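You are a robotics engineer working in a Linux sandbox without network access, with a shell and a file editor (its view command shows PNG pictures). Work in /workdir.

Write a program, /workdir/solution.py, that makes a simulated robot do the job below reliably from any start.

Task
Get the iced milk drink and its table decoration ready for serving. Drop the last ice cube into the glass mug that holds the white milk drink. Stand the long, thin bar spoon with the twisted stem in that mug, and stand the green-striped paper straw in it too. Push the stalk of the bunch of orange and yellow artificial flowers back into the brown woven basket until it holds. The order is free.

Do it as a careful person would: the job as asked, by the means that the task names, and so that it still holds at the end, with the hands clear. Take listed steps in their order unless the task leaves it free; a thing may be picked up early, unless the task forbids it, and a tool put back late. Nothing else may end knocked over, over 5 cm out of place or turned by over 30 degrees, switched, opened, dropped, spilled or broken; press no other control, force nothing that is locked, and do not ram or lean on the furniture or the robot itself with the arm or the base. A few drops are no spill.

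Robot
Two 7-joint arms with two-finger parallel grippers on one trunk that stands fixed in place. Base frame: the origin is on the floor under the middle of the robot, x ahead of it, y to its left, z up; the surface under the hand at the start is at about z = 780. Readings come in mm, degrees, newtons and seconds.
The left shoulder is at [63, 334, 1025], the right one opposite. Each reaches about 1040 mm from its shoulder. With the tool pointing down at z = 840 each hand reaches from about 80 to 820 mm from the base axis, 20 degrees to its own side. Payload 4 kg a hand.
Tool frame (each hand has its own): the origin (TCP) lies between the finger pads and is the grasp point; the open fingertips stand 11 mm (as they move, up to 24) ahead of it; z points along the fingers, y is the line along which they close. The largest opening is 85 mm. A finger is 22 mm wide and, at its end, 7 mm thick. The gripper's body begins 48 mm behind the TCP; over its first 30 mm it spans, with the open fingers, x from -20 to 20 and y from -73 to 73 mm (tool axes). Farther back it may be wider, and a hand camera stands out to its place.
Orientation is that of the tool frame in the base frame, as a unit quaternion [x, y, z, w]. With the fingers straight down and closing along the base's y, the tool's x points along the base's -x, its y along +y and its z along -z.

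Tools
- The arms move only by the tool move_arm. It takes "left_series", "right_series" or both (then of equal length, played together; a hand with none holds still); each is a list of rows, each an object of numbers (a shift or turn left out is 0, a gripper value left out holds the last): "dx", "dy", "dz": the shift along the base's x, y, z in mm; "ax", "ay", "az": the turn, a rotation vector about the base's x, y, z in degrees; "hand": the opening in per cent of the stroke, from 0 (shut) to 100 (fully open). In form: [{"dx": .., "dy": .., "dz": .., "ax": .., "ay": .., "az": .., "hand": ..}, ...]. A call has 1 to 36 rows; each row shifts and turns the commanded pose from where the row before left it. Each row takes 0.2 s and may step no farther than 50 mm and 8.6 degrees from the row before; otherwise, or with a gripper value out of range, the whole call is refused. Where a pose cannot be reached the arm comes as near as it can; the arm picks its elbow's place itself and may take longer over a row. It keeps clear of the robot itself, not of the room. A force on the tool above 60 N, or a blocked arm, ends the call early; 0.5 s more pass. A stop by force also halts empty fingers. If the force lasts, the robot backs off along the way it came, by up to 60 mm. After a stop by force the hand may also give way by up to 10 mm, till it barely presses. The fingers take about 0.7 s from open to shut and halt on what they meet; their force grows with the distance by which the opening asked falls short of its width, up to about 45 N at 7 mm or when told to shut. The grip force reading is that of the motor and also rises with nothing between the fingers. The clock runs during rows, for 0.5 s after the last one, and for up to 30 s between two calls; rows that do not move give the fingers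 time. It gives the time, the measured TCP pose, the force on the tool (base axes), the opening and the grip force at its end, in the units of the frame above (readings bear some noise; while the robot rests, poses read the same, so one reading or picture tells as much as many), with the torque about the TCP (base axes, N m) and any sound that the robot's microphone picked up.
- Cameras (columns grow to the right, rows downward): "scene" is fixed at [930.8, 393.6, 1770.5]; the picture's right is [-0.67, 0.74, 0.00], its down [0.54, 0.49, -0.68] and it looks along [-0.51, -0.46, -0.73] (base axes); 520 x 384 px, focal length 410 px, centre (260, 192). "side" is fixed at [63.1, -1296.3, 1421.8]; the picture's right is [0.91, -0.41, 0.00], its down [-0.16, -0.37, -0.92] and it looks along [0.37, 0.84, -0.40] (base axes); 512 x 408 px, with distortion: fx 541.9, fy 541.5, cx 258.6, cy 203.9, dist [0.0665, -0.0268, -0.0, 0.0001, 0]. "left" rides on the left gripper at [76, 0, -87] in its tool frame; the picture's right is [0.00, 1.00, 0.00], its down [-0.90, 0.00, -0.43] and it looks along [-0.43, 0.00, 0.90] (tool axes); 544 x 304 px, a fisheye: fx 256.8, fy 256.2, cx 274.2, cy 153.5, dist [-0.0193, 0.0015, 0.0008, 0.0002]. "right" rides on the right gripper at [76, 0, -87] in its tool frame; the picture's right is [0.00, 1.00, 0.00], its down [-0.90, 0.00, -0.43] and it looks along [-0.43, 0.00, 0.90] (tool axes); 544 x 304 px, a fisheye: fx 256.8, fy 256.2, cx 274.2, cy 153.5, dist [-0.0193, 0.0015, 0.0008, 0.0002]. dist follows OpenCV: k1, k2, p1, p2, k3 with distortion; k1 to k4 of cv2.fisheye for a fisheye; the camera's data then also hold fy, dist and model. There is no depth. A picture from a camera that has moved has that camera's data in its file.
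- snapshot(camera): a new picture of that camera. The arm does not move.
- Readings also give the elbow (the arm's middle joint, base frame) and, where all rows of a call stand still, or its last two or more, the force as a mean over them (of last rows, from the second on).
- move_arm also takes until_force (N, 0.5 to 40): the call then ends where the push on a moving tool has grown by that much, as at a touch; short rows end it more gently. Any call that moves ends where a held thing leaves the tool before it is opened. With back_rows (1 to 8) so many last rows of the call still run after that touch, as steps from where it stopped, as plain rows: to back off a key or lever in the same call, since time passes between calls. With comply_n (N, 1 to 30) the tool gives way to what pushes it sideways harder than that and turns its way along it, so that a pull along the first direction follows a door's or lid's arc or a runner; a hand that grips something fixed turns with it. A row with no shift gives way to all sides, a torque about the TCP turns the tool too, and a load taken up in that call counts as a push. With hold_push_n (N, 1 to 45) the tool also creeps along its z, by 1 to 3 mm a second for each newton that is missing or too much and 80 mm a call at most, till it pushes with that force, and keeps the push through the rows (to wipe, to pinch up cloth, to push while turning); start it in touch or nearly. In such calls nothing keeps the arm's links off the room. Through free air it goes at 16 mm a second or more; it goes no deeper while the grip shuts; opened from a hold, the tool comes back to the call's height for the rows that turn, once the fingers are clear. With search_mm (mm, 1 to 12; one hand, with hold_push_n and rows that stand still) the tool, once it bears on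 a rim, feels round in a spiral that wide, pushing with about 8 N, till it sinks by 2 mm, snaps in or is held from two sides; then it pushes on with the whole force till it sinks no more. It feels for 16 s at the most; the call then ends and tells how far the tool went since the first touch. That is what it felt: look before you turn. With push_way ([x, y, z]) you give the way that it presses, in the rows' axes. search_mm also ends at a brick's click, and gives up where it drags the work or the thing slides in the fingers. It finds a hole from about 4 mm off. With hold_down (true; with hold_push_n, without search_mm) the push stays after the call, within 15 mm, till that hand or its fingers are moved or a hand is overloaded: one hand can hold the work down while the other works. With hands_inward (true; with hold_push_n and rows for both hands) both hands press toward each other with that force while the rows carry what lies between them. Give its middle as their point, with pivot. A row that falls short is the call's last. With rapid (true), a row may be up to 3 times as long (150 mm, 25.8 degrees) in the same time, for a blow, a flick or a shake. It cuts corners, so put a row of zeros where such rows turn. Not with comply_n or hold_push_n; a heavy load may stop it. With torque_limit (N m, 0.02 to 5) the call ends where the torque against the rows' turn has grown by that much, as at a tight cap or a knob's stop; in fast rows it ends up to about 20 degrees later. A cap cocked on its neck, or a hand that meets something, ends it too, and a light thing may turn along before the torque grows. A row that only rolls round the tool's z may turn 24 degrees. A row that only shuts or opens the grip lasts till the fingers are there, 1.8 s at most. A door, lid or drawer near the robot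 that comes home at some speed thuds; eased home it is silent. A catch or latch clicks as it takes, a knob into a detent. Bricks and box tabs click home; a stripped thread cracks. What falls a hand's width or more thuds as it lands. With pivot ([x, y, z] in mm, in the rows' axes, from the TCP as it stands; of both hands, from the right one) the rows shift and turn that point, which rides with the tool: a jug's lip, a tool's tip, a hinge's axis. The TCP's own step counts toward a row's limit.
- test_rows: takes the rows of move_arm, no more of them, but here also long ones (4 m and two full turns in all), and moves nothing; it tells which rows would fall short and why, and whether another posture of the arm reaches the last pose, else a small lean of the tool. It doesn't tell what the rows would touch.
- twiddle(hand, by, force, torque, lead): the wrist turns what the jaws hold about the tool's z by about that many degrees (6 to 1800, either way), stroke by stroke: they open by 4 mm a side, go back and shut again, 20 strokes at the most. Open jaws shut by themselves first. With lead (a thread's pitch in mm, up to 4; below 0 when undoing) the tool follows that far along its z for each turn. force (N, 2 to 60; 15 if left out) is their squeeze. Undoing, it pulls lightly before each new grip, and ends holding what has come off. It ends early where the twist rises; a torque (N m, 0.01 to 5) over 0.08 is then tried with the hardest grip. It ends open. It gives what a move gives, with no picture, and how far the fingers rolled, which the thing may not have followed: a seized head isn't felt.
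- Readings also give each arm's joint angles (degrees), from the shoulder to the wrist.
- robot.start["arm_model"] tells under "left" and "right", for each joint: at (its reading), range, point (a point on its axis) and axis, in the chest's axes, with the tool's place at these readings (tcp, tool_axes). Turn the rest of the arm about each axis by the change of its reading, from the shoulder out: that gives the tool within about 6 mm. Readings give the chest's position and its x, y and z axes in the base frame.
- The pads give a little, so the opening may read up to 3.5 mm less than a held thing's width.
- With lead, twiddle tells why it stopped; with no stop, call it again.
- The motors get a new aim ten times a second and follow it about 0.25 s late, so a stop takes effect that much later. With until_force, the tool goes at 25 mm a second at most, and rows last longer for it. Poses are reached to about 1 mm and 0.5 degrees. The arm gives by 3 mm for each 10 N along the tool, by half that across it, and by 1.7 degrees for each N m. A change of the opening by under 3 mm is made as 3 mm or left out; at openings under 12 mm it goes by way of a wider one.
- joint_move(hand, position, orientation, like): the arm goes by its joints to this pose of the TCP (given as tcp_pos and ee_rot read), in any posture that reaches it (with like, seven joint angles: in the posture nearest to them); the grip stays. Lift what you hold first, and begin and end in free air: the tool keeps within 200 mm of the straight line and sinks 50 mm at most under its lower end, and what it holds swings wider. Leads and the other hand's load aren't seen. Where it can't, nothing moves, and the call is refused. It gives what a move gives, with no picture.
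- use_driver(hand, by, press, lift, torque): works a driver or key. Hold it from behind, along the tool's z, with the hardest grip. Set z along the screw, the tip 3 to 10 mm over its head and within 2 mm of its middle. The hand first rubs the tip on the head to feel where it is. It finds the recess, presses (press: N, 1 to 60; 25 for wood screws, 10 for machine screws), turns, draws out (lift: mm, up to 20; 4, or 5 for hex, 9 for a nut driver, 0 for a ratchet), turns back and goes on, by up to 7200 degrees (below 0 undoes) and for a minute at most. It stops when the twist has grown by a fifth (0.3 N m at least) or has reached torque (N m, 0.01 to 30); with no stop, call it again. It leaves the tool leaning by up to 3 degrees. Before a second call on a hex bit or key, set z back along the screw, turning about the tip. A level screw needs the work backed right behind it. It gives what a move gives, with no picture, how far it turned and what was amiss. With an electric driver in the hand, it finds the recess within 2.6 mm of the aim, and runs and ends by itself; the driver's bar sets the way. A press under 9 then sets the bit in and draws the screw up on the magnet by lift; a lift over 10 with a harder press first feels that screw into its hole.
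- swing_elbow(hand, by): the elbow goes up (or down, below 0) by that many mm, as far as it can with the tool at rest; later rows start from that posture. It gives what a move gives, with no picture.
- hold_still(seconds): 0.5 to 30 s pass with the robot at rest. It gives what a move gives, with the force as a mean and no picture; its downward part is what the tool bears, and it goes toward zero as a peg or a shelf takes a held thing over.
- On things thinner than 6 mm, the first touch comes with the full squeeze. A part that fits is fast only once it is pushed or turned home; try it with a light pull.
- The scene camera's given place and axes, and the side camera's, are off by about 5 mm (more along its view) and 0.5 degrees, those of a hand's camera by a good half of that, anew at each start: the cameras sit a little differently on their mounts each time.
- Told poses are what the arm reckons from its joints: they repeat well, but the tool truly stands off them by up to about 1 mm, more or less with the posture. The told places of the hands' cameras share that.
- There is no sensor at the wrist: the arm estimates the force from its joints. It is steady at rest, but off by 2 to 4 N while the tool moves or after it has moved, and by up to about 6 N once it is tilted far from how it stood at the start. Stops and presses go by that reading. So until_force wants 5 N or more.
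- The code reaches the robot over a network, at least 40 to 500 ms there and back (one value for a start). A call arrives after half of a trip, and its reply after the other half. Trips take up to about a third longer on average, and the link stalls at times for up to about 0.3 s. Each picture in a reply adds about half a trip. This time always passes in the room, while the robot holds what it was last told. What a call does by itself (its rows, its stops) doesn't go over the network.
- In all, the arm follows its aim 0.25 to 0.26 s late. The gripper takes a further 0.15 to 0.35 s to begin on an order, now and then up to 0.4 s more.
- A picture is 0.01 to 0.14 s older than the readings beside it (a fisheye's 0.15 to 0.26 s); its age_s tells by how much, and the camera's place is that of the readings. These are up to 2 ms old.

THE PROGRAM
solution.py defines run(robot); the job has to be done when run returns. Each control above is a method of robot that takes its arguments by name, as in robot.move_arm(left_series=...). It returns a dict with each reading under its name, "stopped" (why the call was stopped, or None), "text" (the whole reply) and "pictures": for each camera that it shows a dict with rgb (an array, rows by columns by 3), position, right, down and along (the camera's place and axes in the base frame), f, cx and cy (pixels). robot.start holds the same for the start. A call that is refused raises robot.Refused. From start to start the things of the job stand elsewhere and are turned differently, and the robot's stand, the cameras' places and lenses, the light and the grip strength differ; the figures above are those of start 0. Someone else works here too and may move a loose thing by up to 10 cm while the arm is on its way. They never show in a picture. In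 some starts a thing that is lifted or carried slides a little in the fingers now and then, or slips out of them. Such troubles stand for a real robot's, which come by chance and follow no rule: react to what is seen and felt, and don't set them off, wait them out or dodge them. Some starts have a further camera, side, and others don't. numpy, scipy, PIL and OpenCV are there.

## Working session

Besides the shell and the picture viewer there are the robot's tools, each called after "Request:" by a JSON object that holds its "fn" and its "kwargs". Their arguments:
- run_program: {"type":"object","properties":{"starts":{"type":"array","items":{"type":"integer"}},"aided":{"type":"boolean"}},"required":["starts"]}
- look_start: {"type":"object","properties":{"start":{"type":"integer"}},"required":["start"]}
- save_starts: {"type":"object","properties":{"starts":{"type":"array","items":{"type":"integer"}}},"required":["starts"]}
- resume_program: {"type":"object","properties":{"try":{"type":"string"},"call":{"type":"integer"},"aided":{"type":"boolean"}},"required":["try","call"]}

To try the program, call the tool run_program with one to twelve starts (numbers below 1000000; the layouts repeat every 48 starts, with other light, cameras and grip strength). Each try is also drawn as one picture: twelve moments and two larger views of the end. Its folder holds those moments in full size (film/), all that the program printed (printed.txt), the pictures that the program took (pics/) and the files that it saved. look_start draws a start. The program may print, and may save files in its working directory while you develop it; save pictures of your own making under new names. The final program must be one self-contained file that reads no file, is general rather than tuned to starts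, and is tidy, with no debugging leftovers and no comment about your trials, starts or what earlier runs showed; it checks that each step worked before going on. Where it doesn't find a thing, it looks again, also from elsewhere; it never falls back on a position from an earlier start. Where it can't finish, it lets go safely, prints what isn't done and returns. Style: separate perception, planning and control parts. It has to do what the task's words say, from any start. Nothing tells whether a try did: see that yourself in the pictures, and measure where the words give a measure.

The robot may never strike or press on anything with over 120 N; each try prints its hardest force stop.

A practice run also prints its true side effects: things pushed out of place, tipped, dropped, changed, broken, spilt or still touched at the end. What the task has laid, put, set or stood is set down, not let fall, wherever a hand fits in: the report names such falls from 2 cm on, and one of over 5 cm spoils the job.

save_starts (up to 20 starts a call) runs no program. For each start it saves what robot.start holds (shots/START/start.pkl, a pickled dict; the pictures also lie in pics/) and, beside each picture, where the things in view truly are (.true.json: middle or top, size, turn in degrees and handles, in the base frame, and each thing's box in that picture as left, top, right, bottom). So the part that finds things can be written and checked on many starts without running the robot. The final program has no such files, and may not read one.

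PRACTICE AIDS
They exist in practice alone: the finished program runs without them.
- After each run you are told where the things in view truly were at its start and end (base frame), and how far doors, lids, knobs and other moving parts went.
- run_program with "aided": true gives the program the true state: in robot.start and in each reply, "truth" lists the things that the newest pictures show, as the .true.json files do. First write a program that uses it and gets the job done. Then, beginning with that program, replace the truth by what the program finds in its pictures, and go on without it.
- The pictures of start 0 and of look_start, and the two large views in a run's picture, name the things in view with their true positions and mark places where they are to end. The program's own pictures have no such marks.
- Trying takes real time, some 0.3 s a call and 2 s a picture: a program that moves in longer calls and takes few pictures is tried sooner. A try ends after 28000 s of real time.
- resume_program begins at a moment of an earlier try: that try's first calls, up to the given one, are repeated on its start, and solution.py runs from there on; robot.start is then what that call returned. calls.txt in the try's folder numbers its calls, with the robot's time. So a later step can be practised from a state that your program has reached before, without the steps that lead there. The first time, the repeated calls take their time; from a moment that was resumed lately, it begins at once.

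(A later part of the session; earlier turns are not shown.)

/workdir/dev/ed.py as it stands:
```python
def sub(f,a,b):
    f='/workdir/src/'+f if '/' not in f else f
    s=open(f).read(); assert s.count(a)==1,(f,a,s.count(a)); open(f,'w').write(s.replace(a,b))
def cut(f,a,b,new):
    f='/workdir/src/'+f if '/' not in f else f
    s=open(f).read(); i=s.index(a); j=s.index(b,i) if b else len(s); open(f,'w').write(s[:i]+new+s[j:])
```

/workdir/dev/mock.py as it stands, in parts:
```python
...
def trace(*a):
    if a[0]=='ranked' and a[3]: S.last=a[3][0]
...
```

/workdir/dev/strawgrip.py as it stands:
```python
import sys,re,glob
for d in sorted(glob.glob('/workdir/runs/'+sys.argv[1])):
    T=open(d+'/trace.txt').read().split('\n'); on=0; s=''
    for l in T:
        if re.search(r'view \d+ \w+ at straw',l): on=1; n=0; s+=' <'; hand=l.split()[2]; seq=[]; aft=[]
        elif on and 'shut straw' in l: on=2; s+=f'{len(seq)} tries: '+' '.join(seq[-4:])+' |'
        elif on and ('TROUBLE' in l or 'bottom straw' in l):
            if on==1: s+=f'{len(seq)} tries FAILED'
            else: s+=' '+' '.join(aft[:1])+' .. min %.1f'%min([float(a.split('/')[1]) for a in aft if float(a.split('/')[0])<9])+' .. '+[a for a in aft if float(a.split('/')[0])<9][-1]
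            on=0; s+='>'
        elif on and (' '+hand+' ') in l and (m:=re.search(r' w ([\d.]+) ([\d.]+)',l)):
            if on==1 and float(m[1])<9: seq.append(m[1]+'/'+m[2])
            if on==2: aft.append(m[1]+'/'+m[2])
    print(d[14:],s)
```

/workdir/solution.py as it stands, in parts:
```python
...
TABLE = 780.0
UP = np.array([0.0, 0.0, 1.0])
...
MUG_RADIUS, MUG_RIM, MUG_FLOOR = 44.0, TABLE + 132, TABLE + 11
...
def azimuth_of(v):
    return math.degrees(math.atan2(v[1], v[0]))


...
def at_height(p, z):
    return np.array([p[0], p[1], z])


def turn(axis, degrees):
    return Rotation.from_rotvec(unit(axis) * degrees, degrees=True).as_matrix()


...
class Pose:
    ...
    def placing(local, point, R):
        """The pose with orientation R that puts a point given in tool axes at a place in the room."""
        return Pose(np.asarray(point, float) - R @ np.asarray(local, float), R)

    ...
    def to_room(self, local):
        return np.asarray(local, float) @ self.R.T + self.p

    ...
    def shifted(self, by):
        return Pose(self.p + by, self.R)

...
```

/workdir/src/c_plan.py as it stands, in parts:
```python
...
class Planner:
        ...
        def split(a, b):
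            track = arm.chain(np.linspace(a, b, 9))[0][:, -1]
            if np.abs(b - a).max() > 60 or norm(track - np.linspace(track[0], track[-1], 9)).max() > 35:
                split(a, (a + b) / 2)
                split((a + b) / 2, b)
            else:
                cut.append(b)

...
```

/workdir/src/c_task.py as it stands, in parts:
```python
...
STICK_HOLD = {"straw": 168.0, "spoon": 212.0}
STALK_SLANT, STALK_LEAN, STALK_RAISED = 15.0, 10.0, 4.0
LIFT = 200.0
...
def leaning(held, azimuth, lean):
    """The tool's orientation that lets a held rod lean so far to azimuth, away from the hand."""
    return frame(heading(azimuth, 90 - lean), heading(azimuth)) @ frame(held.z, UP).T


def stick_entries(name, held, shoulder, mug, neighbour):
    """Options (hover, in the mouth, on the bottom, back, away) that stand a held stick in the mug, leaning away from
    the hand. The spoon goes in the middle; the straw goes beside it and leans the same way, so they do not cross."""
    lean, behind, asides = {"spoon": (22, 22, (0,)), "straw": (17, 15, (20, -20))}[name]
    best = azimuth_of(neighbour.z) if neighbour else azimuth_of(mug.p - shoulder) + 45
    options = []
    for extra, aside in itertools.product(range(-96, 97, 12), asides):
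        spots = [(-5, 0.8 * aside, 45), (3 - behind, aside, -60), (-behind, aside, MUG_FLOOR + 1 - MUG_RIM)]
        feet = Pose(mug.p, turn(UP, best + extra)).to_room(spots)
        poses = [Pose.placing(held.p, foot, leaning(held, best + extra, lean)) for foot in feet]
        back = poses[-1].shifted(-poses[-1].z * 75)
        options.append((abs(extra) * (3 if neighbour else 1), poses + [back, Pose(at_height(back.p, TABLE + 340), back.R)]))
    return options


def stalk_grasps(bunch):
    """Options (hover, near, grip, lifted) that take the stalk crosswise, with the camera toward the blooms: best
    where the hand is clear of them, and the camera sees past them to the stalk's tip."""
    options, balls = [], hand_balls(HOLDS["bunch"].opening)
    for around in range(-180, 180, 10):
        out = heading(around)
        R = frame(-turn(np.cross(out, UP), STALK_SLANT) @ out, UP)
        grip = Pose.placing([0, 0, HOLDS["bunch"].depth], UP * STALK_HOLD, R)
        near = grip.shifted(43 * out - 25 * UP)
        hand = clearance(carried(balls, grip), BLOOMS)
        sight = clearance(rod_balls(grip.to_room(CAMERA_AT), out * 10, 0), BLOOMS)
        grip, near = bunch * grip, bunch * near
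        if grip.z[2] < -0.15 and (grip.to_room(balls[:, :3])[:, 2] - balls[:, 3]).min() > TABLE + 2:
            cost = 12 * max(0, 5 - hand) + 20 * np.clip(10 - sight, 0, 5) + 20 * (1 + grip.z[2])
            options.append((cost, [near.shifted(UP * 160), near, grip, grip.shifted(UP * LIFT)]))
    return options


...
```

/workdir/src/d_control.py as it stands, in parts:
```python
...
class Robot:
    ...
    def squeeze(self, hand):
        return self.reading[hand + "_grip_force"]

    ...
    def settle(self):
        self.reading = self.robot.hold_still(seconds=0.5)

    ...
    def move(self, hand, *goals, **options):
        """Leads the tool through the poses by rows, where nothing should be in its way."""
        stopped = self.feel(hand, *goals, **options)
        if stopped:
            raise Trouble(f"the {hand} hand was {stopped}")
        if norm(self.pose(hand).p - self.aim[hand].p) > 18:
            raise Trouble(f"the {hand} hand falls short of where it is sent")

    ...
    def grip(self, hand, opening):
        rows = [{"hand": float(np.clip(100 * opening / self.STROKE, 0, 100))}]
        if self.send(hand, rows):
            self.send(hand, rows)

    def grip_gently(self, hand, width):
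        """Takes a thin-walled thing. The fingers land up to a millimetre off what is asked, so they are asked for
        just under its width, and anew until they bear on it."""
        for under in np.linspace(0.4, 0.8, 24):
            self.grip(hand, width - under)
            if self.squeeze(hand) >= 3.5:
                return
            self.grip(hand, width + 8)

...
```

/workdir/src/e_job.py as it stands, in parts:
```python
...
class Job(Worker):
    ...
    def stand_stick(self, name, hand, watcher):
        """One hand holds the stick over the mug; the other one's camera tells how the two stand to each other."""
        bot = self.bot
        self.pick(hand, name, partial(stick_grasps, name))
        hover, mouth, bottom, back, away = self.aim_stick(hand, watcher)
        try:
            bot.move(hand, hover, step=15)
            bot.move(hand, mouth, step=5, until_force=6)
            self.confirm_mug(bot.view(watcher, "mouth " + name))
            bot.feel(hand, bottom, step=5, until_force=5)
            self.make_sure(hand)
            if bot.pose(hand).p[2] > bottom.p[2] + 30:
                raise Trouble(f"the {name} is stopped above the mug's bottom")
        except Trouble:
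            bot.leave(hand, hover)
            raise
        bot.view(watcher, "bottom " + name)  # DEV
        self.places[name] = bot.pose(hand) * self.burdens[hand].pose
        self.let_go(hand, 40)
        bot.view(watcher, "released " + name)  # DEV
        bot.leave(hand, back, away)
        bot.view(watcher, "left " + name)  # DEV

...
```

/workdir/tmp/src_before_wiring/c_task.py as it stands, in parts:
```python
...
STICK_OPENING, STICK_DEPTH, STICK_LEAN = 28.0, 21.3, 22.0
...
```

```bash
cd /workdir; python3 - <<'E'
exec(open('dev/ed.py').read())
cut('c_task.py','''    lean, behind, asides = {"spoon"''','''def stalk_grasps''','''    best = azimuth_of(neighbour.z) if neighbour else azimuth_of(mug.p - shoulder) + 45
    options = []
    for extra, aside in itertools.product(range(-96, 97, 12), (19, -19) if name == "straw" else (0,)):
        spots = [(-5, 0.8 * aside, 45), (-18, aside, -60), (-21, aside, MUG_FLOOR - MUG_RIM)]
        feet = Pose(mug.p, turn(UP, best + extra)).to_room(spots)
        poses = [Pose.placing(held.p, foot, leaning(held, best + extra, STICK_LEAN)) for foot in feet]
        back = poses[-1].shifted(-poses[-1].z * 75)
        away = Pose(at_height(back.p, TABLE + 340), back.R)
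        options.append((abs(extra) * (3 if neighbour else 1), poses + [back, away]))
    return options


''')
sub('c_task.py','''STALK_SLANT, STALK_LEAN, STALK_RAISED = 15.0, 10.0, 4.0''','''STICK_LEAN, STALK_SLANT, STALK_LEAN, STALK_RAISED = 22.0, 15.0, 10.0, 4.0''')
sub('e_job.py','bot.move(hand, mouth, step=5, until_force=6)','bot.move(hand, mouth, step=5, until_force=8)')
sub('d_control.py','''        for under in np.linspace(0.4, 0.8, 24):
            self.grip(hand, width - under)
            if self.squeeze(hand) >= 3.5:
                return
''','''        for under in np.linspace(0.4, 0.9, 32):
            self.grip(hand, width - under)
            self.settle()
            if self.squeeze(hand) >= 3.3:
                return
''')
E
dev/b.sh dev; cat dev/mockall.sh; python3 -c "import ast;ast.parse(open('solution.py').read())"; timeout 550 dev/mockall.sh | tail -30
```

```text
cd /workdir; export OMP_NUM_THREADS=1 OPENBLAS_NUM_THREADS=1; (python dev/mock.py $(seq 0 23) > tmp/a.txt 2>&1 & python dev/mock.py $(seq 24 47) > tmp/b.txt 2>&1; wait); cat tmp/a.txt tmp/b.txttimeout: failed to run command ‘dev/mockall.sh’: Permission denied
```

```bash
cd /workdir; timeout 550 bash dev/mockall.sh | cut -c1-160 | tail -60
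```

```text
s0 ice83 mug14 bun28 bas18 bun97 spo30 mug37@97 str15 mug113@109 
s1 ice44 mug10 bun80 bas73 bun12 spo63 mug25@98 str7 mug127@110 
s2 ice55 mug8 bun118 bas93 bun171 spo22 mug14@81 str26 mug126@69 
s3 ice77 mug15 bun63 bas19 bun100 spo72 mug25@111 str12 mug113@123 
s4 ice86 mug11 bun118 bas18 bun142 spo40 mug14@98 str12 mug115@110 
s5 ice39 mug13 bun28 bas65 bun14 spo30 mug13@88 str30 mug118@100 
s6 ice49 mug11 bun118 bas17 bun144 spo60 mug14@93 str26 mug138@105 
s7 ice40 mug15 bun45 bas34 bun11 spo82 mug26@96 str67 mug113@108 
s8 ice64 mug17 bun47 bas19 bun44 spo62 mug41@105 str51 mug114@117 
s9 ice85 mug13 bun151 bas40 bun168 spo21 mug13@91 str48 mug146@79 
s10 ice107 mug14 bun125 bas17 bun121 spo32 mug12@79 str29 mug118@91 
s11 ice91 mug11 bun124 bas18 bun118 spo76 mug28@104 str11 mug126@92 
s12 ice102 mug24 bun61 bas19 bun77 spo156 mug27@96 str40 mug136@108 
s13 ice88 mug11 bun6 bas42 bun90 spo43 mug20@92 str9 mug114@104 
s14 ice54 mug11 bun70 bas18 bun139 spo42 mug21@102 str42 mug119@90 
s15 ice55 mug13 bun123 bas34 bun56 spo56 mug26@100 str23 mug124@88 
s16 ice32 mug14 bun41 bas20 bun12 spo155 mug14@103 str20 mug132@115 
s17 ice115 mug7 bun75 bas18 bun112 spo71 mug23@74 str31 mug142@62 [short right 1 after released straw] {'r-basket(near ice)': 1, 'r-basket(at ice)': 2, 'r-baske
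s18 ice128 mug21 bun5 bas18 bun116 spo10 mug22@89 str15 mug115@101 {'r-basket(near ice)': -1, 'r-basket(at ice)': 2, 'r-basket(shut ice)': 4}
s19 ice53 mug11 bun75 bas131 bun39 spo19 mug26@83 str13 mug114@95 
s20 ice85 mug8 bun150 bas34 bun158 spo23 mug28@88 str59 mug123@76 
s21 ice75 mug10 bun72 bas20 bun91 spo10 mug21@95 str9 mug115@107 
s22 ice89 mug16 bun117 bas18 bun140 spo53 mug43@99 str25 mug138@111 
s23 ice53 mug12 bun78 bas51 bun50 spo16 mug25@87 str75 mug141@99 
s24 ice128 mug11 bun78 bas18 bun139 spo10 mug20@92 str11 mug114@80 {'r-basket(near ice)': 2, 'r-basket(at ice)': 3, 'r-basket(shut ice)': 7}
s25 ice53 mug13 bun74 bas20 bun48 spo138 mug25@96 str10 mug113@108 
s26 ice75 mug15 bun45 bas19 bun49 spo45 mug18@91 str37 mug115@103 
s27 ice43 mug11 bun55 bas60 bun13 spo59 mug13@85 str27 mug139@97 
s28 ice88 mug11 bun74 bas18 bun137 spo26 mug27@95 str8 mug130@107 
s29 ice44 mug11 bun72 bas48 bun11 spo60 mug26@96 str6 mug132@108 
s30 ice43 mug8 bun47 bas85 bun11 spo49 mug16@85 str60 mug116@97 
s31 ice93 mug8 bun77 bas18 bun137 spo82 mug19@86 str13 mug117@98 
s32 ice69 mug14 bun43 bas19 bun45 spo34 mug27@103 str20 mug120@115 {'r-tub(near straw)': 3, 'r-tub(at straw)': 3}
s33 ice98 mug10 bun110 bas17 bun76 spo17 mug25@95 str43 mug116@107 
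s34 ice88 mug13 bun75 bas46 bun74 spo61 mug16@84 str144 mug95@84 {'r-bunch(near straw)': 4, 'r-bunch(at straw)': 4}
s35 ice134 mug14 bun75 bas33 bun59 spo14 mug30@85 str130 mug89@85 {'r-basket(near ice)': -2, 'r-basket(at ice)': -2, 'r-basket(shut ice)': 8, 'r-handle(near str
s36 ice52 mug14 bun51 bas18 bun40 spo32 mug12@92 str52 mug123@104 
s37 ice64 mug14 bun28 bas46 bun27 spo45 mug15@81 str76 mug129@93 
s38 ice56 mug9 bun151 bas25 bun162 spo22 mug12@92 str29 mug130@80 
s39 ice104 mug16 bun125 bas18 bun56 spo19 mug42@87 str134 mug109@87 {'r-bunch(near straw)': 6}
s40 ice61 mug14 bun52 bas34 bun63 spo64 mug27@97 str37 mug127@85 
s41 ice90 mug9 bun77 bas18 bun110 spo13 mug13@91 str17 mug116@103 
s42 ice53 mug10 bun78 bas90 bun15 spo23 mug13@90 str15 mug116@102 
s43 ice69 mug9 bun78 bas17 bun120 spo18 mug15@90 str16 mug118@102 
s44 ice119 mug8 bun106 bas31 bun94 spo34 mug25@75 str30 mug129@63 {'r-basket(near ice)': 8, 'r-basket(at ice)': 8, 'r-basket(shut ice)': 8}
s45 ice55 mug11 bun131 bas85 bun172 spo16 mug29@100 str18 mug118@112 
s46 ice39 mug17 bun28 bas18 bun35 spo26 mug24@110 str36 mug132@122 
s47 ice33 mug12 bun69 bas106 bun12 spo83 mug14@95 str43 mug130@83 {'r-bunch(near spoon)': 6}
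```

Request:
{"fn": "run_program", "kwargs": {"starts": [137,138,139,140,141,142,99,125,135,105,127,113], "aided": true}}

```text
start 137: the program ran to its end; ended at 677 s after 332 calls; force stops 0; side effects: none; picture: runs/056_start137/film.png
truly, at the start (base frame, mm): ice cube middle [822.0, -324.0, 796.0], turned 143.0 degrees; glass mug middle [449.0, 88.0, 846.0], turned 176.0 degrees; bar spoon middle [416.0, -276.0, 784.0], turned -97.0 degrees; glass mug top [473.0, 86.0, 791.0], turned 176.0 degrees; paper straw middle [505.0, -247.0, 783.0], turned 67.0 degrees; woven flower basket middle [810.0, -175.0, 826.0], turned -133.0 degrees; artificial flower bunch middle [478.0, 254.0, 836.0], turned -138.0 degrees
truly, at the end (base frame, mm): ice cube middle [459.0, 100.0, 835.0], turned 139.0 degrees; glass mug middle [449.0, 88.0, 846.0], turned 176.0 degrees; bar spoon middle [471.0, 126.0, 916.0], turned -88.0 degrees; glass mug top [473.0, 86.0, 791.0], turned 176.0 degrees; paper straw middle [486.0, 106.0, 880.0], turned 99.0 degrees; woven flower basket middle [814.0, -176.0, 826.0], turned -128.0 degrees
truly, parts that move: golden syrup bottle flip lid turns from 0 (shut) to 150 (open) degrees: -0 at the start, -0 to -0 on the way, -0 at the end; dial turns from 0 (shut) to 355 (open) degrees: 0 at the start, 0 to 0 on the way, 0 at the end
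bunch: the bunch has slipped out of the left hand
spoon: the spoon is not seen where it was
The drink and its decoration are ready.

start 138: the program ran to its end; ended at 484 s after 284 calls; force stops 0; side effects: none; picture: runs/056_start138/film.png
truly, at the start (base frame, mm): ice cube middle [822.0, -324.0, 796.0], turned 143.0 degrees; glass mug middle [493.0, 75.0, 846.0], turned -22.0 degrees; bar spoon middle [422.0, -480.0, 784.0], turned -100.0 degrees; glass mug top [471.0, 84.0, 791.0], turned -22.0 degrees; paper straw middle [365.0, -74.0, 783.0], turned -44.0 degrees; woven flower basket middle [619.0, -205.0, 826.0], turned 173.0 degrees; artificial flower bunch middle [478.0, 254.0, 836.0], turned -138.0 degrees; spoon middle [670.0, -370.0, 789.0], turned -4.0 degrees; clear plastic tub middle [700.0, 50.0, 812.0], turned -88.0 degrees; coconut jelly middle [699.0, 50.0, 790.0]
truly, at the end (base frame, mm): ice cube middle [461.0, 101.0, 835.0], turned 135.0 degrees; glass mug middle [493.0, 75.0, 846.0], turned -22.0 degrees; bar spoon middle [466.0, 124.0, 917.0], turned -90.0 degrees; glass mug top [471.0, 84.0, 791.0], turned -22.0 degrees; paper straw middle [480.0, 104.0, 879.0], turned -81.0 degrees; woven flower basket middle [620.0, -207.0, 826.0], turned 176.0 degrees
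truly, parts that move: golden syrup bottle flip lid turns from 0 (shut) to 150 (open) degrees: -0 at the start, -0 to -0 on the way, -0 at the end; dial turns from 0 (shut) to 355 (open) degrees: 0 at the start, 0 to 0 on the way, 0 at the end; kitchen scale tare button slides from 0 (shut) to 2 (open) mm: -0 at the start, -0 to -0 on the way, -0 at the end
The drink and its decoration are ready.

start 139: the program ran to its end; ended at 580 s after 340 calls; force stops 0; side effects: none; picture: runs/056_start139/film.png
truly, at the start (base frame, mm): ice cube middle [822.0, -324.0, 796.0], turned 143.0 degrees; glass mug middle [494.0, 72.0, 846.0], turned -17.0 degrees; bar spoon middle [362.0, -156.0, 784.0], turned -94.0 degrees; glass mug top [471.0, 79.0, 791.0], turned -17.0 degrees; paper straw middle [484.0, -268.0, 783.0], turned 36.0 degrees; woven flower basket middle [839.0, -160.0, 826.0], turned 82.0 degrees; artificial flower bunch middle [478.0, 254.0, 836.0], turned -138.0 degrees
truly, at the end (base frame, mm): glass mug middle [494.0, 72.0, 846.0], turned -17.0 degrees; bar spoon middle [473.0, 120.0, 916.0], turned -93.0 degrees; glass mug top [471.0, 79.0, 791.0], turned -17.0 degrees; paper straw middle [458.0, 97.0, 879.0], turned 87.0 degrees; woven flower basket middle [846.0, -165.0, 826.0], turned 79.0 degrees
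truly, parts that move: golden syrup bottle flip lid turns from 0 (shut) to 150 (open) degrees: -0 at the start, -0 to -0 on the way, -0 at the end; dial turns from 0 (shut) to 355 (open) degrees: 0 at the start, 0 to 0 on the way, 0 at the end; kitchen scale tare button slides from 0 (shut) to 2 (open) mm: -0 at the start, -0 to -0 on the way, -0 at the end
ice: the fingers stand at 0 mm and do not hold the ice
The drink and its decoration are ready.

start 140: the program ran to its end; ended at 629 s after 368 calls; force stops 0; side effects: none; picture: runs/056_start140/film.png
truly, at the start (base frame, mm): ice cube middle [872.0, -374.0, 796.0], turned 143.0 degrees; glass mug middle [561.0, -60.0, 846.0], turned -94.0 degrees; bar spoon middle [377.0, -87.0, 784.0], turned 92.0 degrees; glass mug top [563.0, -36.0, 791.0], turned -94.0 degrees; paper straw middle [479.0, -227.0, 783.0], turned 80.0 degrees; woven flower basket middle [818.0, -231.0, 826.0], turned 96.0 degrees; artificial flower bunch middle [528.0, 204.0, 836.0], turned -138.0 degrees
truly, at the end (base frame, mm): ice cube middle [549.0, -26.0, 835.0], turned 31.0 degrees; glass mug middle [561.0, -60.0, 846.0], turned -94.0 degrees; bar spoon middle [572.0, 3.0, 916.0], turned -102.0 degrees; glass mug top [563.0, -36.0, 791.0], turned -94.0 degrees; paper straw middle [587.0, -27.0, 881.0], turned -114.0 degrees; woven flower basket middle [823.0, -232.0, 826.0], turned 99.0 degrees
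truly, parts that move: golden syrup bottle flip lid turns from 0 (shut) to 150 (open) degrees: -0 at the start, -0 to -0 on the way, -0 at the end; dial turns from 0 (shut) to 355 (open) degrees: 0 at the start, 0 to 0 on the way, 0 at the end; kitchen scale tare button slides from 0 (shut) to 2 (open) mm: -0 at the start, -0 to -0 on the way, -0 at the end
ice: the ice has slipped out of the right hand
ice: the ice has slipped out of the right hand
bunch: the fingers stand at 0 mm and do not hold the bunch
The drink and its decoration are ready.

start 141: the program ran to its end; ended at 636 s after 345 calls; force stops 0; side effects: none; picture: runs/056_start141/film.png
truly, at the start (base frame, mm): ice cube middle [872.0, -325.0, 796.0], turned 143.0 degrees; glass mug middle [428.0, 145.0, 846.0], turned 0.0 degrees; bar spoon middle [394.0, -457.0, 784.0], turned 79.0 degrees; glass mug top [404.0, 145.0, 791.0], turned 0.0 degrees; paper straw middle [550.0, -184.0, 783.0], turned -144.0 degrees; woven flower basket middle [942.0, -149.0, 826.0], turned 125.0 degrees; artificial flower bunch middle [528.0, 254.0, 836.0], turned -138.0 degrees
truly, at the end (base frame, mm): ice cube middle [404.0, 165.0, 835.0], turned -88.0 degrees; glass mug middle [428.0, 145.0, 846.0], turned 0.0 degrees; bar spoon middle [396.0, 185.0, 916.0], turned -79.0 degrees; glass mug top [404.0, 145.0, 791.0], turned 0.0 degrees; paper straw middle [409.0, 165.0, 879.0], turned 109.0 degrees; woven flower basket middle [948.0, -147.0, 826.0], turned 122.0 degrees
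truly, parts that move: golden syrup bottle flip lid turns from 0 (shut) to 150 (open) degrees: -0 at the start, -0 to -0 on the way, -0 at the end; dial turns from 0 (shut) to 355 (open) degrees: 0 at the start, 0 to 0 on the way, 0 at the end; kitchen scale tare button slides from 0 (shut) to 2 (open) mm: -0 at the start, -0 to -0 on the way, -0 at the end
ice: the fingers stand at 0 mm and do not hold the ice
The drink and its decoration are ready.

start 142: the program ran to its end; ended at 495 s after 293 calls; force stops 0; side effects: none; picture: runs/056_start142/film.png
truly, at the start (base frame, mm): ice cube middle [772.0, -374.0, 796.0], turned 143.0 degrees; glass mug middle [325.0, -19.0, 846.0], turned -44.0 degrees; bar spoon middle [366.0, -365.0, 784.0], turned -104.0 degrees; glass mug top [308.0, -3.0, 791.0], turned -44.0 degrees; paper straw middle [483.0, -357.0, 783.0], turned -93.0 degrees; woven flower basket middle [644.0, -206.0, 826.0], turned -8.0 degrees; clear plastic tub middle [650.0, 0.0, 812.0], turned -88.0 degrees; artificial flower bunch middle [428.0, 204.0, 836.0], turned -138.0 degrees; coconut jelly middle [649.0, 0.0, 790.0]
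truly, at the end (base frame, mm): ice cube middle [291.0, 10.0, 835.0], turned 134.0 degrees; glass mug middle [325.0, -19.0, 846.0], turned -44.0 degrees; bar spoon middle [295.0, 35.0, 916.0], turned -69.0 degrees; glass mug top [308.0, -3.0, 791.0], turned -44.0 degrees; paper straw middle [290.0, 9.0, 879.0], turned 110.0 degrees; woven flower basket middle [646.0, -211.0, 826.0], turned -8.0 degrees
truly, parts that move: golden syrup bottle flip lid turns from 0 (shut) to 150 (open) degrees: -0 at the start, -0 to -0 on the way, -0 at the end; dial turns from 0 (shut) to 355 (open) degrees: 0 at the start, 0 to 0 on the way, 0 at the end; kitchen scale tare button slides from 0 (shut) to 2 (open) mm: -0 at the start, -0 to -0 on the way, -0 at the end
The drink and its decoration are ready.

start 99: the program ran to its end; ended at 577 s after 329 calls; force stops 0; side effects: none; picture: runs/056_start99/film.png
truly, at the start (base frame, mm): ice cube middle [772.0, -274.0, 796.0], turned 143.0 degrees; glass mug middle [311.0, 38.0, 846.0], turned 91.0 degrees; bar spoon middle [352.0, -412.0, 784.0], turned -41.0 degrees; glass mug top [311.0, 14.0, 791.0], turned 91.0 degrees; paper straw middle [465.0, -115.0, 783.0], turned -169.0 degrees; woven flower basket middle [774.0, -133.0, 826.0], turned 142.0 degrees; artificial flower bunch middle [428.0, 304.0, 836.0], turned -138.0 degrees; clear plastic tub middle [650.0, 100.0, 812.0], turned -88.0 degrees; coconut jelly middle [649.0, 100.0, 790.0]
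truly, at the end (base frame, mm): ice cube middle [292.0, 25.0, 835.0], turned 146.0 degrees; glass mug middle [311.0, 38.0, 846.0], turned 91.0 degrees; bar spoon middle [310.0, 55.0, 916.0], turned -86.0 degrees; paper straw middle [320.0, 34.0, 880.0], turned -78.0 degrees; woven flower basket middle [778.0, -135.0, 826.0], turned 142.0 degrees; dial middle [590.0, -590.0, 828.0], turned to 0.0 degrees (shut 0.0, open 355.0); kitchen timer middle [590.0, -590.0, 797.0], turned -90.0 degrees
truly, parts that move: dial turns from 0 (shut) to 355 (open) degrees: 0 at the start, 0 to 0 on the way, 0 at the end; golden syrup bottle flip lid turns from 0 (shut) to 150 (open) degrees: -0 at the start, -0 to -0 on the way, -0 at the end; kitchen scale tare button slides from 0 (shut) to 2 (open) mm: -0 at the start, -0 to -0 on the way, -0 at the end
spoon: the spoon has slipped out of the right hand
The drink and its decoration are ready.

start 125: the program ran to its end; ended at 563 s after 304 calls; force stops 1, the hardest at 60 N; side effects: none; picture: runs/056_start125/film.png
truly, at the start (base frame, mm): ice cube middle [822.0, -324.0, 796.0], turned 143.0 degrees; glass mug middle [387.0, 44.0, 846.0], turned 0.0 degrees; bar spoon middle [338.0, -198.0, 784.0], turned 86.0 degrees; glass mug top [363.0, 44.0, 791.0], turned 0.0 degrees; paper straw middle [461.0, -423.0, 783.0], turned -78.0 degrees; woven flower basket middle [580.0, -228.0, 826.0], turned 15.0 degrees; artificial flower bunch middle [478.0, 254.0, 836.0], turned -138.0 degrees
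truly, at the end (base frame, mm): ice cube middle [362.0, 63.0, 835.0], turned -179.0 degrees; glass mug middle [387.0, 44.0, 846.0], turned 0.0 degrees; bar spoon middle [358.0, 84.0, 916.0], turned -83.0 degrees; glass mug top [363.0, 44.0, 791.0], turned 0.0 degrees; paper straw middle [350.0, 62.0, 880.0], turned 88.0 degrees; woven flower basket middle [577.0, -232.0, 826.0], turned 14.0 degrees; artificial flower bunch middle [562.0, -235.0, 877.0], turned -110.0 degrees
truly, parts that move: golden syrup bottle flip lid turns from 0 (shut) to 150 (open) degrees: -0 at the start, -0 to -0 on the way, -0 at the end; dial turns from 0 (shut) to 355 (open) degrees: 0 at the start, 0 to 0 on the way, 0 at the end
The drink and its decoration are ready.

start 135: the program ran to its end; ended at 1616 s after 1087 calls; force stops 0; side effects: none; picture: runs/056_start135/film.png
truly, at the start (base frame, mm): ice cube middle [872.0, -325.0, 796.0], turned 143.0 degrees; glass mug middle [420.0, -94.0, 846.0], turned 103.0 degrees; bar spoon middle [408.0, -354.0, 784.0], turned 62.0 degrees; glass mug top [425.0, -117.0, 791.0], turned 103.0 degrees; paper straw middle [545.0, -162.0, 783.0], turned -65.0 degrees; woven flower basket middle [719.0, -183.0, 826.0], turned -138.0 degrees; artificial flower bunch middle [528.0, 254.0, 836.0], turned -138.0 degrees
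truly, at the end (base frame, mm): ice cube middle [411.0, -104.0, 835.0], turned 45.0 degrees; glass mug middle [420.0, -94.0, 846.0], turned 103.0 degrees; bar spoon middle [427.0, -77.0, 917.0], turned -93.0 degrees; glass mug top [425.0, -117.0, 791.0], turned 103.0 degrees; paper straw middle [547.0, -168.0, 783.0], turned -65.0 degrees; woven flower basket middle [723.0, -185.0, 826.0], turned -136.0 degrees
truly, parts that move: golden syrup bottle flip lid turns from 0 (shut) to 150 (open) degrees: -0 at the start, -0 to -0 on the way, -0 at the end; dial turns from 0 (shut) to 355 (open) degrees: 0 at the start, 0 to 0 on the way, 0 at the end; kitchen scale tare button slides from 0 (shut) to 2 (open) mm: -0 at the start, -0 to -0 on the way, -0 at the end
ice: the ice has been moved
ice: the ice has slipped out of the right hand
spoon: the spoon has slipped out of the right hand
straw: the fingers stand at 14 mm and do not hold the straw
straw: the fingers stand at 14 mm and do not hold the straw
straw: the fingers stand at 14 mm and do not hold the straw
straw: the fingers stand at 14 mm and do not hold the straw
straw: the fingers stand at 14 mm and do not hold the straw
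straw: the fingers stand at 14 mm and do not hold the straw
straw: the fingers stand at 14 mm and do not hold the straw
Not done: stand the straw in the mug

start 105: the program ran to its end; ended at 721 s after 397 calls; force stops 0; side effects: none; picture: runs/056_start105/film.png
truly, at the start (base frame, mm): ice cube middle [872.0, -275.0, 796.0], turned 143.0 degrees; glass mug middle [465.0, 50.0, 846.0], turned -50.0 degrees; bar spoon middle [437.0, -293.0, 784.0], turned -97.0 degrees; glass mug top [450.0, 68.0, 791.0], turned -50.0 degrees; paper straw middle [590.0, -85.0, 783.0], turned 77.0 degrees; woven flower basket middle [939.0, -119.0, 826.0], turned -139.0 degrees; artificial flower bunch middle [528.0, 304.0, 836.0], turned -138.0 degrees
truly, at the end (base frame, mm): ice cube middle [434.0, 79.0, 835.0], turned 152.0 degrees; glass mug middle [465.0, 50.0, 846.0], turned -50.0 degrees; bar spoon middle [449.0, 108.0, 917.0], turned -89.0 degrees; glass mug top [450.0, 68.0, 791.0], turned -50.0 degrees; paper straw middle [460.0, 88.0, 879.0], turned -81.0 degrees; woven flower basket middle [959.0, -104.0, 826.0], turned -149.0 degrees
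truly, parts that move: golden syrup bottle flip lid turns from 0 (shut) to 150 (open) degrees: -0 at the start, -0 to -0 on the way, -0 at the end; dial turns from 0 (shut) to 355 (open) degrees: 0 at the start, 0 to 0 on the way, 0 at the end
bunch: the bunch has slipped out of the left hand
The drink and its decoration are ready.

start 127: the program ran to its end; ended at 600 s after 305 calls; force stops 0; side effects: none; picture: runs/056_start127/film.png
truly, at the start (base frame, mm): ice cube middle [822.0, -324.0, 796.0], turned 143.0 degrees; glass mug middle [494.0, 26.0, 846.0], turned -92.0 degrees; bar spoon middle [407.0, -123.0, 782.0], turned -174.0 degrees; glass mug top [495.0, 50.0, 791.0], turned -92.0 degrees; paper straw middle [424.0, -432.0, 783.0], turned 4.0 degrees; woven flower basket middle [856.0, -181.0, 826.0], turned 130.0 degrees; artificial flower bunch middle [478.0, 254.0, 836.0], turned -138.0 degrees; clear plastic tub middle [700.0, 50.0, 812.0], turned -88.0 degrees; coconut jelly middle [699.0, 50.0, 790.0]
truly, at the end (base frame, mm): ice cube middle [489.0, 70.0, 835.0], turned 6.0 degrees; glass mug middle [494.0, 26.0, 846.0], turned -92.0 degrees; bar spoon middle [503.0, 89.0, 917.0], turned -95.0 degrees; glass mug top [495.0, 50.0, 791.0], turned -92.0 degrees; paper straw middle [486.0, 69.0, 879.0], turned 83.0 degrees; woven flower basket middle [856.0, -182.0, 826.0], turned 130.0 degrees
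truly, parts that move: golden syrup bottle flip lid turns from 0 (shut) to 150 (open) degrees: -0 at the start, -0 to -0 on the way, -0 at the end; dial turns from 0 (shut) to 355 (open) degrees: 0 at the start, 0 to 0 on the way, 0 at the end; kitchen scale tare button slides from 0 (shut) to 2 (open) mm: -0 at the start, -0 to -0 on the way, -0 at the end
ice: the ice has been moved
The drink and its decoration are ready.

start 113: the program ran to its end; ended at 549 s after 292 calls; force stops 0; side effects: none; picture: runs/056_start113/film.png
truly, at the start (base frame, mm): ice cube middle [822.0, -324.0, 796.0], turned 143.0 degrees; glass mug middle [522.0, -64.0, 846.0], turned 179.0 degrees; bar spoon middle [334.0, -448.0, 784.0], turned -76.0 degrees; glass mug top [546.0, -64.0, 791.0], turned 179.0 degrees; paper straw middle [529.0, -203.0, 783.0], turned -48.0 degrees; woven flower basket middle [828.0, -190.0, 826.0], turned 103.0 degrees; artificial flower bunch middle [478.0, 254.0, 836.0], turned -138.0 degrees; clear plastic tub middle [700.0, 50.0, 812.0], turned -88.0 degrees; coconut jelly middle [699.0, 50.0, 790.0]
truly, at the end (base frame, mm): ice cube middle [540.0, -45.0, 835.0], turned -170.0 degrees; glass mug middle [522.0, -64.0, 846.0], turned 179.0 degrees; bar spoon middle [556.0, -25.0, 916.0], turned -104.0 degrees; glass mug top [546.0, -64.0, 791.0], turned 179.0 degrees; paper straw middle [565.0, -51.0, 880.0], turned 73.0 degrees; woven flower basket middle [830.0, -187.0, 826.0], turned 103.0 degrees
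truly, parts that move: golden syrup bottle flip lid turns from 0 (shut) to 150 (open) degrees: -0 at the start, -0 to -0 on the way, -0 at the end; dial turns from 0 (shut) to 355 (open) degrees: 0 at the start, 0 to 0 on the way, 0 at the end; kitchen scale tare button slides from 0 (shut) to 2 (open) mm: -0 at the start, -0 to -0 on the way, -0 at the end
The drink and its decoration are ready.
```

```bash
cd /workdir; python3 dev/strawgrip.py '056*'; python3 dev/feet.py '056*'; python3 - <<'E'
import re
T=open('/workdir/runs/056_start135/trace.txt').read().split('\n'); on=0
for l in T:
    if 'at straw' in l: on=1; seq=[]; print(prev[:170])
    elif on and 'TROUBLE' in l or on and 'ranked' in l: on=0; print(' '.join(seq))
    elif on and (m:=re.search(r' w ([\d.]+) ([\d.]+)',l)) and float(m[1])<9: seq.append(m[1]+'/'+m[2])
    prev=re.sub(r' q \[[^]]*\]','',l)
E
```

```text
056_start105  <6 tries: 5.9/0.0 5.9/0.0 6.3/0.1 5.3/4.1 | 5.3/3.7 .. min 3.4 .. 5.3/4.3>
056_start113  <8 tries: 6.0/0.5 5.5/0.9 6.0/0.0 5.5/5.5 | 5.2/5.1 .. min 4.6 .. 5.2/5.5>
056_start125  <7 tries: 6.1/0.1 6.1/0.1 6.5/0.0 5.3/3.7 | 5.3/3.3 .. min 3.0 .. 5.3/3.6>
056_start127  <9 tries: 5.9/0.2 5.9/0.1 5.9/0.1 5.3/5.3 | 5.3/5.9 .. min 4.7 .. 5.3/5.2>
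056_start135  <32 tries FAILED> <32 tries FAILED> <32 tries FAILED> <32 tries FAILED> <32 tries FAILED> <32 tries FAILED> <32 tries FAILED>
056_start137  <7 tries: 6.0/0.1 6.0/0.1 6.4/0.1 5.2/4.9 | 5.2/4.6 .. min 4.4 .. 5.2/4.8>
056_start138  <4 tries: 5.9/0.0 5.6/1.6 5.6/0.1 5.3/8.9 | 5.3/8.5 .. min 7.9 .. 5.3/8.9>
056_start139  <6 tries: 5.9/0.1 5.9/0.0 6.4/0.0 5.3/4.8 | 5.3/5.6 .. min 4.7 .. 5.3/4.7>
056_start140  <6 tries: 5.9/0.0 5.9/0.1 6.4/0.2 5.3/5.6 | 5.3/6.0 .. min 5.1 .. 5.3/5.1>
056_start141  <4 tries: 6.1/0.0 6.1/0.0 5.6/1.0 5.1/6.5 | 5.1/7.2 .. min 6.5 .. 5.1/6.8>
056_start142  <8 tries: 5.5/0.5 6.0/0.0 5.5/0.1 5.3/5.7 | 5.3/5.6 .. min 5.0 .. 5.3/5.8>
056_start99  <6 tries: 5.9/0.0 5.9/0.1 5.9/0.0 5.3/6.0 | 5.3/5.9 .. min 5.5 .. 5.3/6.3>
056_start105 spoon z 1>-2 | foot [-20 -17] z  8 az   0 lean 21 | foot [-24 -17] z  0 az   8 lean 26 | ice [11 16 44]
056_start113 spoon z -1>-3 | foot [-25 -15] z  3 az -14 lean 22 | foot [-26 -13] z  0 az  -3 lean 26 | ice [17 10 44]
056_start125 spoon z 0>-2 | foot [-19  20] z  2 az   1 lean 20 | foot [-23  17] z  0 az  -9 lean 26 | ice [19 -1 44]
056_start127 spoon z -1>-2 | foot [-19  15] z  1 az   1 lean 20 | foot [-26  12] z  0 az  -2 lean 26 | ice [19  8 44]
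056_start137 spoon z 3>-2 | foot [-19 -20] z  3 az   0 lean 21 | foot [-24 -19] z  1 az   7 lean 26 | ice [14 14 44]
056_start138 spoon z 1>-2 | foot [-22 -18] z  2 az   1 lean 22 | foot [-24 -16] z  0 az   9 lean 26 | ice [17 10 44]
056_start139 spoon z 3>-2 | foot [-17  17] z  5 az   2 lean 20 | foot [-27  14] z  0 az   0 lean 26 | ice [18 10 44]
056_start140 spoon z -1>-2 | foot [-24 -15] z  2 az -13 lean 22 | foot [-25 -13] z  0 az -12 lean 23 | ice [ 7 16 44]
056_start141 spoon z 1>-2 | foot [-15 -20] z  3 az   1 lean 20 | foot [-27 -15] z  1 az   8 lean 27 | ice [20 -4 44]
056_start142 spoon z 0>-2 | foot [-22  15] z  2 az  13 lean 20 | foot [-27  13] z  0 az  -1 lean 26 | ice [18 11 44]
056_start99 spoon z 0>-2 | foot [-17 -18] z  3 az   1 lean 19 | foot [-25 -17] z  1 az   8 lean 27 | ice [12 18 44]
[561.2] rows right 11 {'until_force': 12} p [568.7, -220.9, 806.6] F [2.2, -0.2, 4.7] w 27.6 0.0
5.6/1.9 5.6/0.2 5.6/2.2 5.6/1.4 5.6/0.9 5.6/0.7 6.0/0.5 5.6/1.5 5.6/0.7 5.6/0.8 5.6/1.0 5.6/0.6 5.6/1.0 5.6/0.7 5.6/1.2 5.6/1.1 5.6/0.8 6.0/0.1 5.6/1.4 5.6/0.1 5.6/0.6 5.6/0.9 6.0/0.1 5.6/1.3 5.6/1.2 5.6/0.8 5.6/0.9 5.6/0.6 5.6/0.9 5.6/0.9 5.6/1.1 5.6/0.1
[709.6] rows right 11 {'until_force': 12} p [569.8, -223.5, 806.7] F [0.7, -0.9, 4.8] w 27.6 0.1
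5.6/0.0 5.6/2.0 5.6/0.5 5.6/1.2 5.6/1.1 5.6/0.6 5.6/0.8 5.6/0.8 5.6/0.5 5.6/1.2 5.6/0.8 5.6/0.2 5.6/0.5 5.6/1.0 5.6/0.6 5.6/1.0 5.6/1.3 5.6/1.6 5.6/0.8 5.6/0.8 5.6/0.7 5.6/0.4 5.6/1.2 5.6/0.4 5.6/0.9 5.6/0.7 5.6/0.6 5.6/1.4 5.6/1.2 5.6/0.8 5.6/0.8 5.6/0.9
[868.6] rows right 11 {'until_force': 12} p [574.2, -233.2, 806.6] F [-0.8, 1.2, 6.1] w 28.1 0.0
5.6/0.3 5.6/0.6 5.6/0.9 5.6/1.6 5.6/1.1 5.6/0.7 5.6/0.6 5.6/1.1 5.6/0.7 5.6/0.9 5.6/0.8 5.6/0.7 5.6/0.9 5.6/1.6 5.6/0.5 5.6/0.8 5.6/0.4 5.6/0.6 5.6/0.6 5.6/0.7 5.6/1.0 5.6/1.5 5.6/0.3 5.6/0.8 5.6/1.2 5.6/0.9 5.6/1.1 5.6/0.4 5.6/0.7 5.6/1.0 5.6/0.5 5.6/1.2
[1016.8] rows right 11 {'until_force': 12} p [575.4, -235.9, 806.7] F [-1.1, -0.4, 5.5] w 28.1 0.4
5.6/0.1 5.6/1.9 5.6/0.7 5.6/1.3 5.6/1.0 5.6/1.1 5.6/0.9 5.6/1.5 5.6/1.7 5.6/1.0 5.6/0.9 5.6/0.9 5.6/1.5 5.6/1.2 5.6/1.2 5.6/0.3 5.6/1.2 5.6/1.5 5.6/1.3 5.6/1.1 5.6/0.5 5.6/1.2 5.6/0.5 5.6/0.9 5.6/0.6 5.6/0.9 5.6/1.3 5.6/1.3 5.6/1.3 5.6/0.6 5.6/1.0 5.6/0.7
[1175.2] rows right 11 {'until_force': 12} p [573.5, -233.1, 806.6] F [1.2, -1.4, 5.3] w 27.6 0.3
5.6/1.0 5.6/0.8 5.6/0.9 5.6/0.4 5.6/0.9 5.6/0.6 5.6/0.7 5.6/0.6 5.6/0.8 5.6/0.7 5.6/0.5 5.6/1.1 5.6/1.3 5.6/0.8 5.6/1.0 5.6/0.7 5.6/0.7 5.6/0.5 5.6/0.8 5.6/0.7 5.6/0.7 5.6/1.2 5.6/1.1 5.6/0.7 5.6/0.9 5.6/0.7 5.6/1.4 5.6/1.5 5.6/0.2 5.6/1.2 5.6/0.8 5.6/0.6
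[1323.1] rows right 11 {'until_force': 12} p [570.6, -229.8, 806.6] F [0.7, 1.4, 6.6] w 28.1 0.4
5.6/0.1 5.6/1.6 5.6/1.2 5.6/0.3 5.6/1.1 5.6/1.1 5.6/0.6 5.6/1.4 5.6/0.2 5.6/1.1 5.6/0.1 5.6/0.9 5.6/1.3 5.6/1.3 5.6/1.3 5.6/0.7 5.6/1.3 5.6/0.9 5.6/1.1 5.6/0.7 5.6/0.9 5.6/1.3 5.6/0.6 5.6/0.5 5.6/0.9 5.6/0.4 5.6/0.6 5.6/0.9 5.6/1.0 5.6/0.8 5.6/0.6 5.6/0.4
[1482.1] rows right 11 {'until_force': 12} p [571.5, -230.1, 806.5] F [-0.6, 0.0, 5.8] w 28.1 0.3
5.6/0.1 5.6/0.1 5.6/0.5 5.6/1.0 5.6/1.2 5.6/0.9 5.6/0.7 5.6/1.1 5.6/1.0 5.6/0.8 5.6/1.3 5.6/1.0 5.6/0.8 5.6/1.0 5.6/0.1 5.6/1.3 5.6/1.0 5.6/0.5 5.6/0.6 5.6/0.7 5.6/1.0 5.6/0.3 5.6/1.0 5.6/0.9 5.6/1.0 5.6/1.0 5.6/0.7 5.6/1.0 5.6/0.6 5.6/0.8 5.6/0.7 5.6/1.0
```

```bash
cd /workdir; ls runs/056_start135 | head; grep -il "crush\|dent\b\|squash\|spoil" -r runs --include=*.txt | head; grep -l -i "straw" dev/e*.py; python3 - <<'E'
import re,glob
for d in ['056_start138','056_start141','056_start113','055_start130','055_start128','054_start122','055_start135']:
    T=open('/workdir/runs/'+d+'/trace.txt').read().split('\n'); on=0
    for l in T:
        if 'at straw' in l: on=1; seq=[]; print(d,prev[:170])
        elif on and ('TROUBLE' in l or 'shut straw' in l): on=0; print('   ',' '.join(seq))
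        elif on and (m:=re.search(r' w ([\d.]+) ([\d.]+)',l)): seq.append(m[1]+'/'+m[2] if float(m[1])<9 else '('+m[1]+')')
        prev=re.sub(r' q \[[^]]*\]','',l)
E
grep -n "" runs/056_start135/calls.txt | sed -n '296,312p' | cut -c1-200
```

```text
calls.txt
film
film.png
log.pkl
pics
printed.txt
solution.py
trace.txt
dev/e1.py
dev/e17.py
dev/e18.py
dev/ev.py
dev/evs.py
dev/evst.py
056_start138 [411.8] rows right 11 {'until_force': 12} p [317.1, -26.9, 803.9] F [0.4, 0.3, -1.5] w 28.0 0.0
    5.9/0.0 (14.0) 5.6/1.6 (14.0) 5.6/0.1 (14.0) 5.3/8.9
056_start141 [550.4] rows right 11 {'until_force': 12} p [497.7, -221.9, 804.2] F [1.5, 0.0, 3.3] w 28.0 0.2 stops so far: 2
    6.1/0.0 (14.1) 6.1/0.0 (13.6) 5.6/1.0 (14.1) 5.1/6.5
056_start113 [438.9] rows right 11 {'until_force': 12} p [573.7, -252.8, 803.7] F [-0.5, -1.0, 2.3] w 28.5 0.0
    6.0/1.7 (14.0) 5.5/0.2 (14.0) 6.0/0.2 (14.0) 5.5/0.0 (14.0) 6.0/0.5 (14.0) 5.5/0.9 (14.0) 6.0/0.0 (14.0) 5.5/5.5
055_start130 [513.6] rows right 11 {'until_force': 12} p [544.4, -202.7, 805.3] F [0.0, -0.4, 1.9] w 27.9 0.1
    6.0/0.0 (13.5) 5.7/1.0 (14.1) 6.0/0.1 (13.5) 5.7/0.6 (14.1) 6.0/0.1 (13.5) 5.7/0.8 (14.1) 6.0/0.9 (13.5) 5.7/1.5 (14.1) 5.7/0.3 (14.1) 5.7/0.8 (14.1) 5.7/0.2 (13.5) 5.7/0.5 (14.1) 6.0/0.5 (13.5) 5.7/1.1 (14.1) 6.0/0.2 (13.5) 5.7/0.9 (14.1) 6.0/1.0 (13.5) 5.7/1.1 (14.1) 6.0/0.2 (13.5) 5.7/1.3 (14.1) 5.7/0.0 (13.5) 5.7/0.8 (14.1) 6.0/0.1 (13.5) 5.7/0.8 (14.1) (27.9) (27.9) (27.9)
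055_start130 [608.9] rows right 11 {'until_force': 12} p [549.7, -205.0, 803.7] F [1.0, 0.4, 0.6] w 27.9 0.1
    6.0/0.2 (13.5) 5.7/0.6 (14.1) 6.0/0.1 (14.1) 5.7/0.1 (14.1) 5.7/0.0 (13.5) 5.7/0.1 (14.1) 6.0/0.4 (14.1) 5.1/7.9
055_start128 [431.9] rows right 11 {'until_force': 12} p [507.3, -7.3, 804.3] F [-1.4, 0.0, 1.3] w 28.1 0.1
    6.1/0.5 (14.1) 6.1/0.1 (14.1) 5.7/0.0 (14.1) 5.7/0.0 (13.7) 5.7/0.0 (13.7) 5.7/1.6 (14.1) 5.7/0.1 (13.7) 5.7/0.6 (14.1) 6.1/0.0 (14.1) 5.7/0.1 (13.7) 5.7/1.1 (14.1) 6.1/0.1 (13.7) 5.7/0.3 (14.1) 6.1/0.0 (14.1) 5.7/0.2 (14.1) 6.1/0.1 (13.7) 5.7/0.0 (14.1) 5.7/0.0 (13.7) 5.7/0.6 (14.1) 5.7/0.1 (13.7) 5.7/0.8 (14.1) 5.7/0.1 (13.7) 5.7/0.6 (14.1) 5.3/5.4
054_start122 [553.8] rows right 11 {'until_force': 12} p [414.2, -144.4, 803.5] F [-0.1, 0.1, 0.8] w 28.1 0.1
    6.0/0.1 (13.9) 6.0/0.1 (13.9) 5.5/0.1 (13.7) 5.5/0.3 (13.9) 6.0/0.1 (13.9) 6.0/0.1 (13.9) 6.0/0.1 (13.9) 5.5/0.6 (13.9) 6.0/0.1 (13.9) 6.0/0.1 (13.9) 6.0/0.1 (13.9) 6.0/0.1 (13.9) 6.0/0.1 (13.9) 5.5/0.0 (13.9) 6.0/0.1 (13.9) 6.0/0.0 (13.9) 6.0/0.0 (13.9) 6.0/0.2 (13.9) 6.0/0.1 (13.9) 5.2/6.3
055_start135 [456.8] rows right 11 {'until_force': 12} p [572.0, -221.3, 803.6] F [2.5, 0.5, 4.1] w 28.1 0.2
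    6.4/0.1 (14.4) 5.2/4.4
296:296 547.0 s snapshot
297:297 548.7 s move_arm
298:298 555.2 s move_arm
299:299 556.4 s hold_still
300:300 556.6 s snapshot
301:301 558.3 s move_arm
302:302 561.2 s move_arm
303:303 562.4 s hold_still
304:304 562.6 s snapshot
305:305 564.1 s move_arm
306:306 565.3 s hold_still
307:307 566.6 s move_arm
308:308 567.7 s move_arm
309:309 568.9 s hold_still
310:310 570.2 s move_arm
311:311 571.5 s move_arm
312:312 572.8 s hold_still
```

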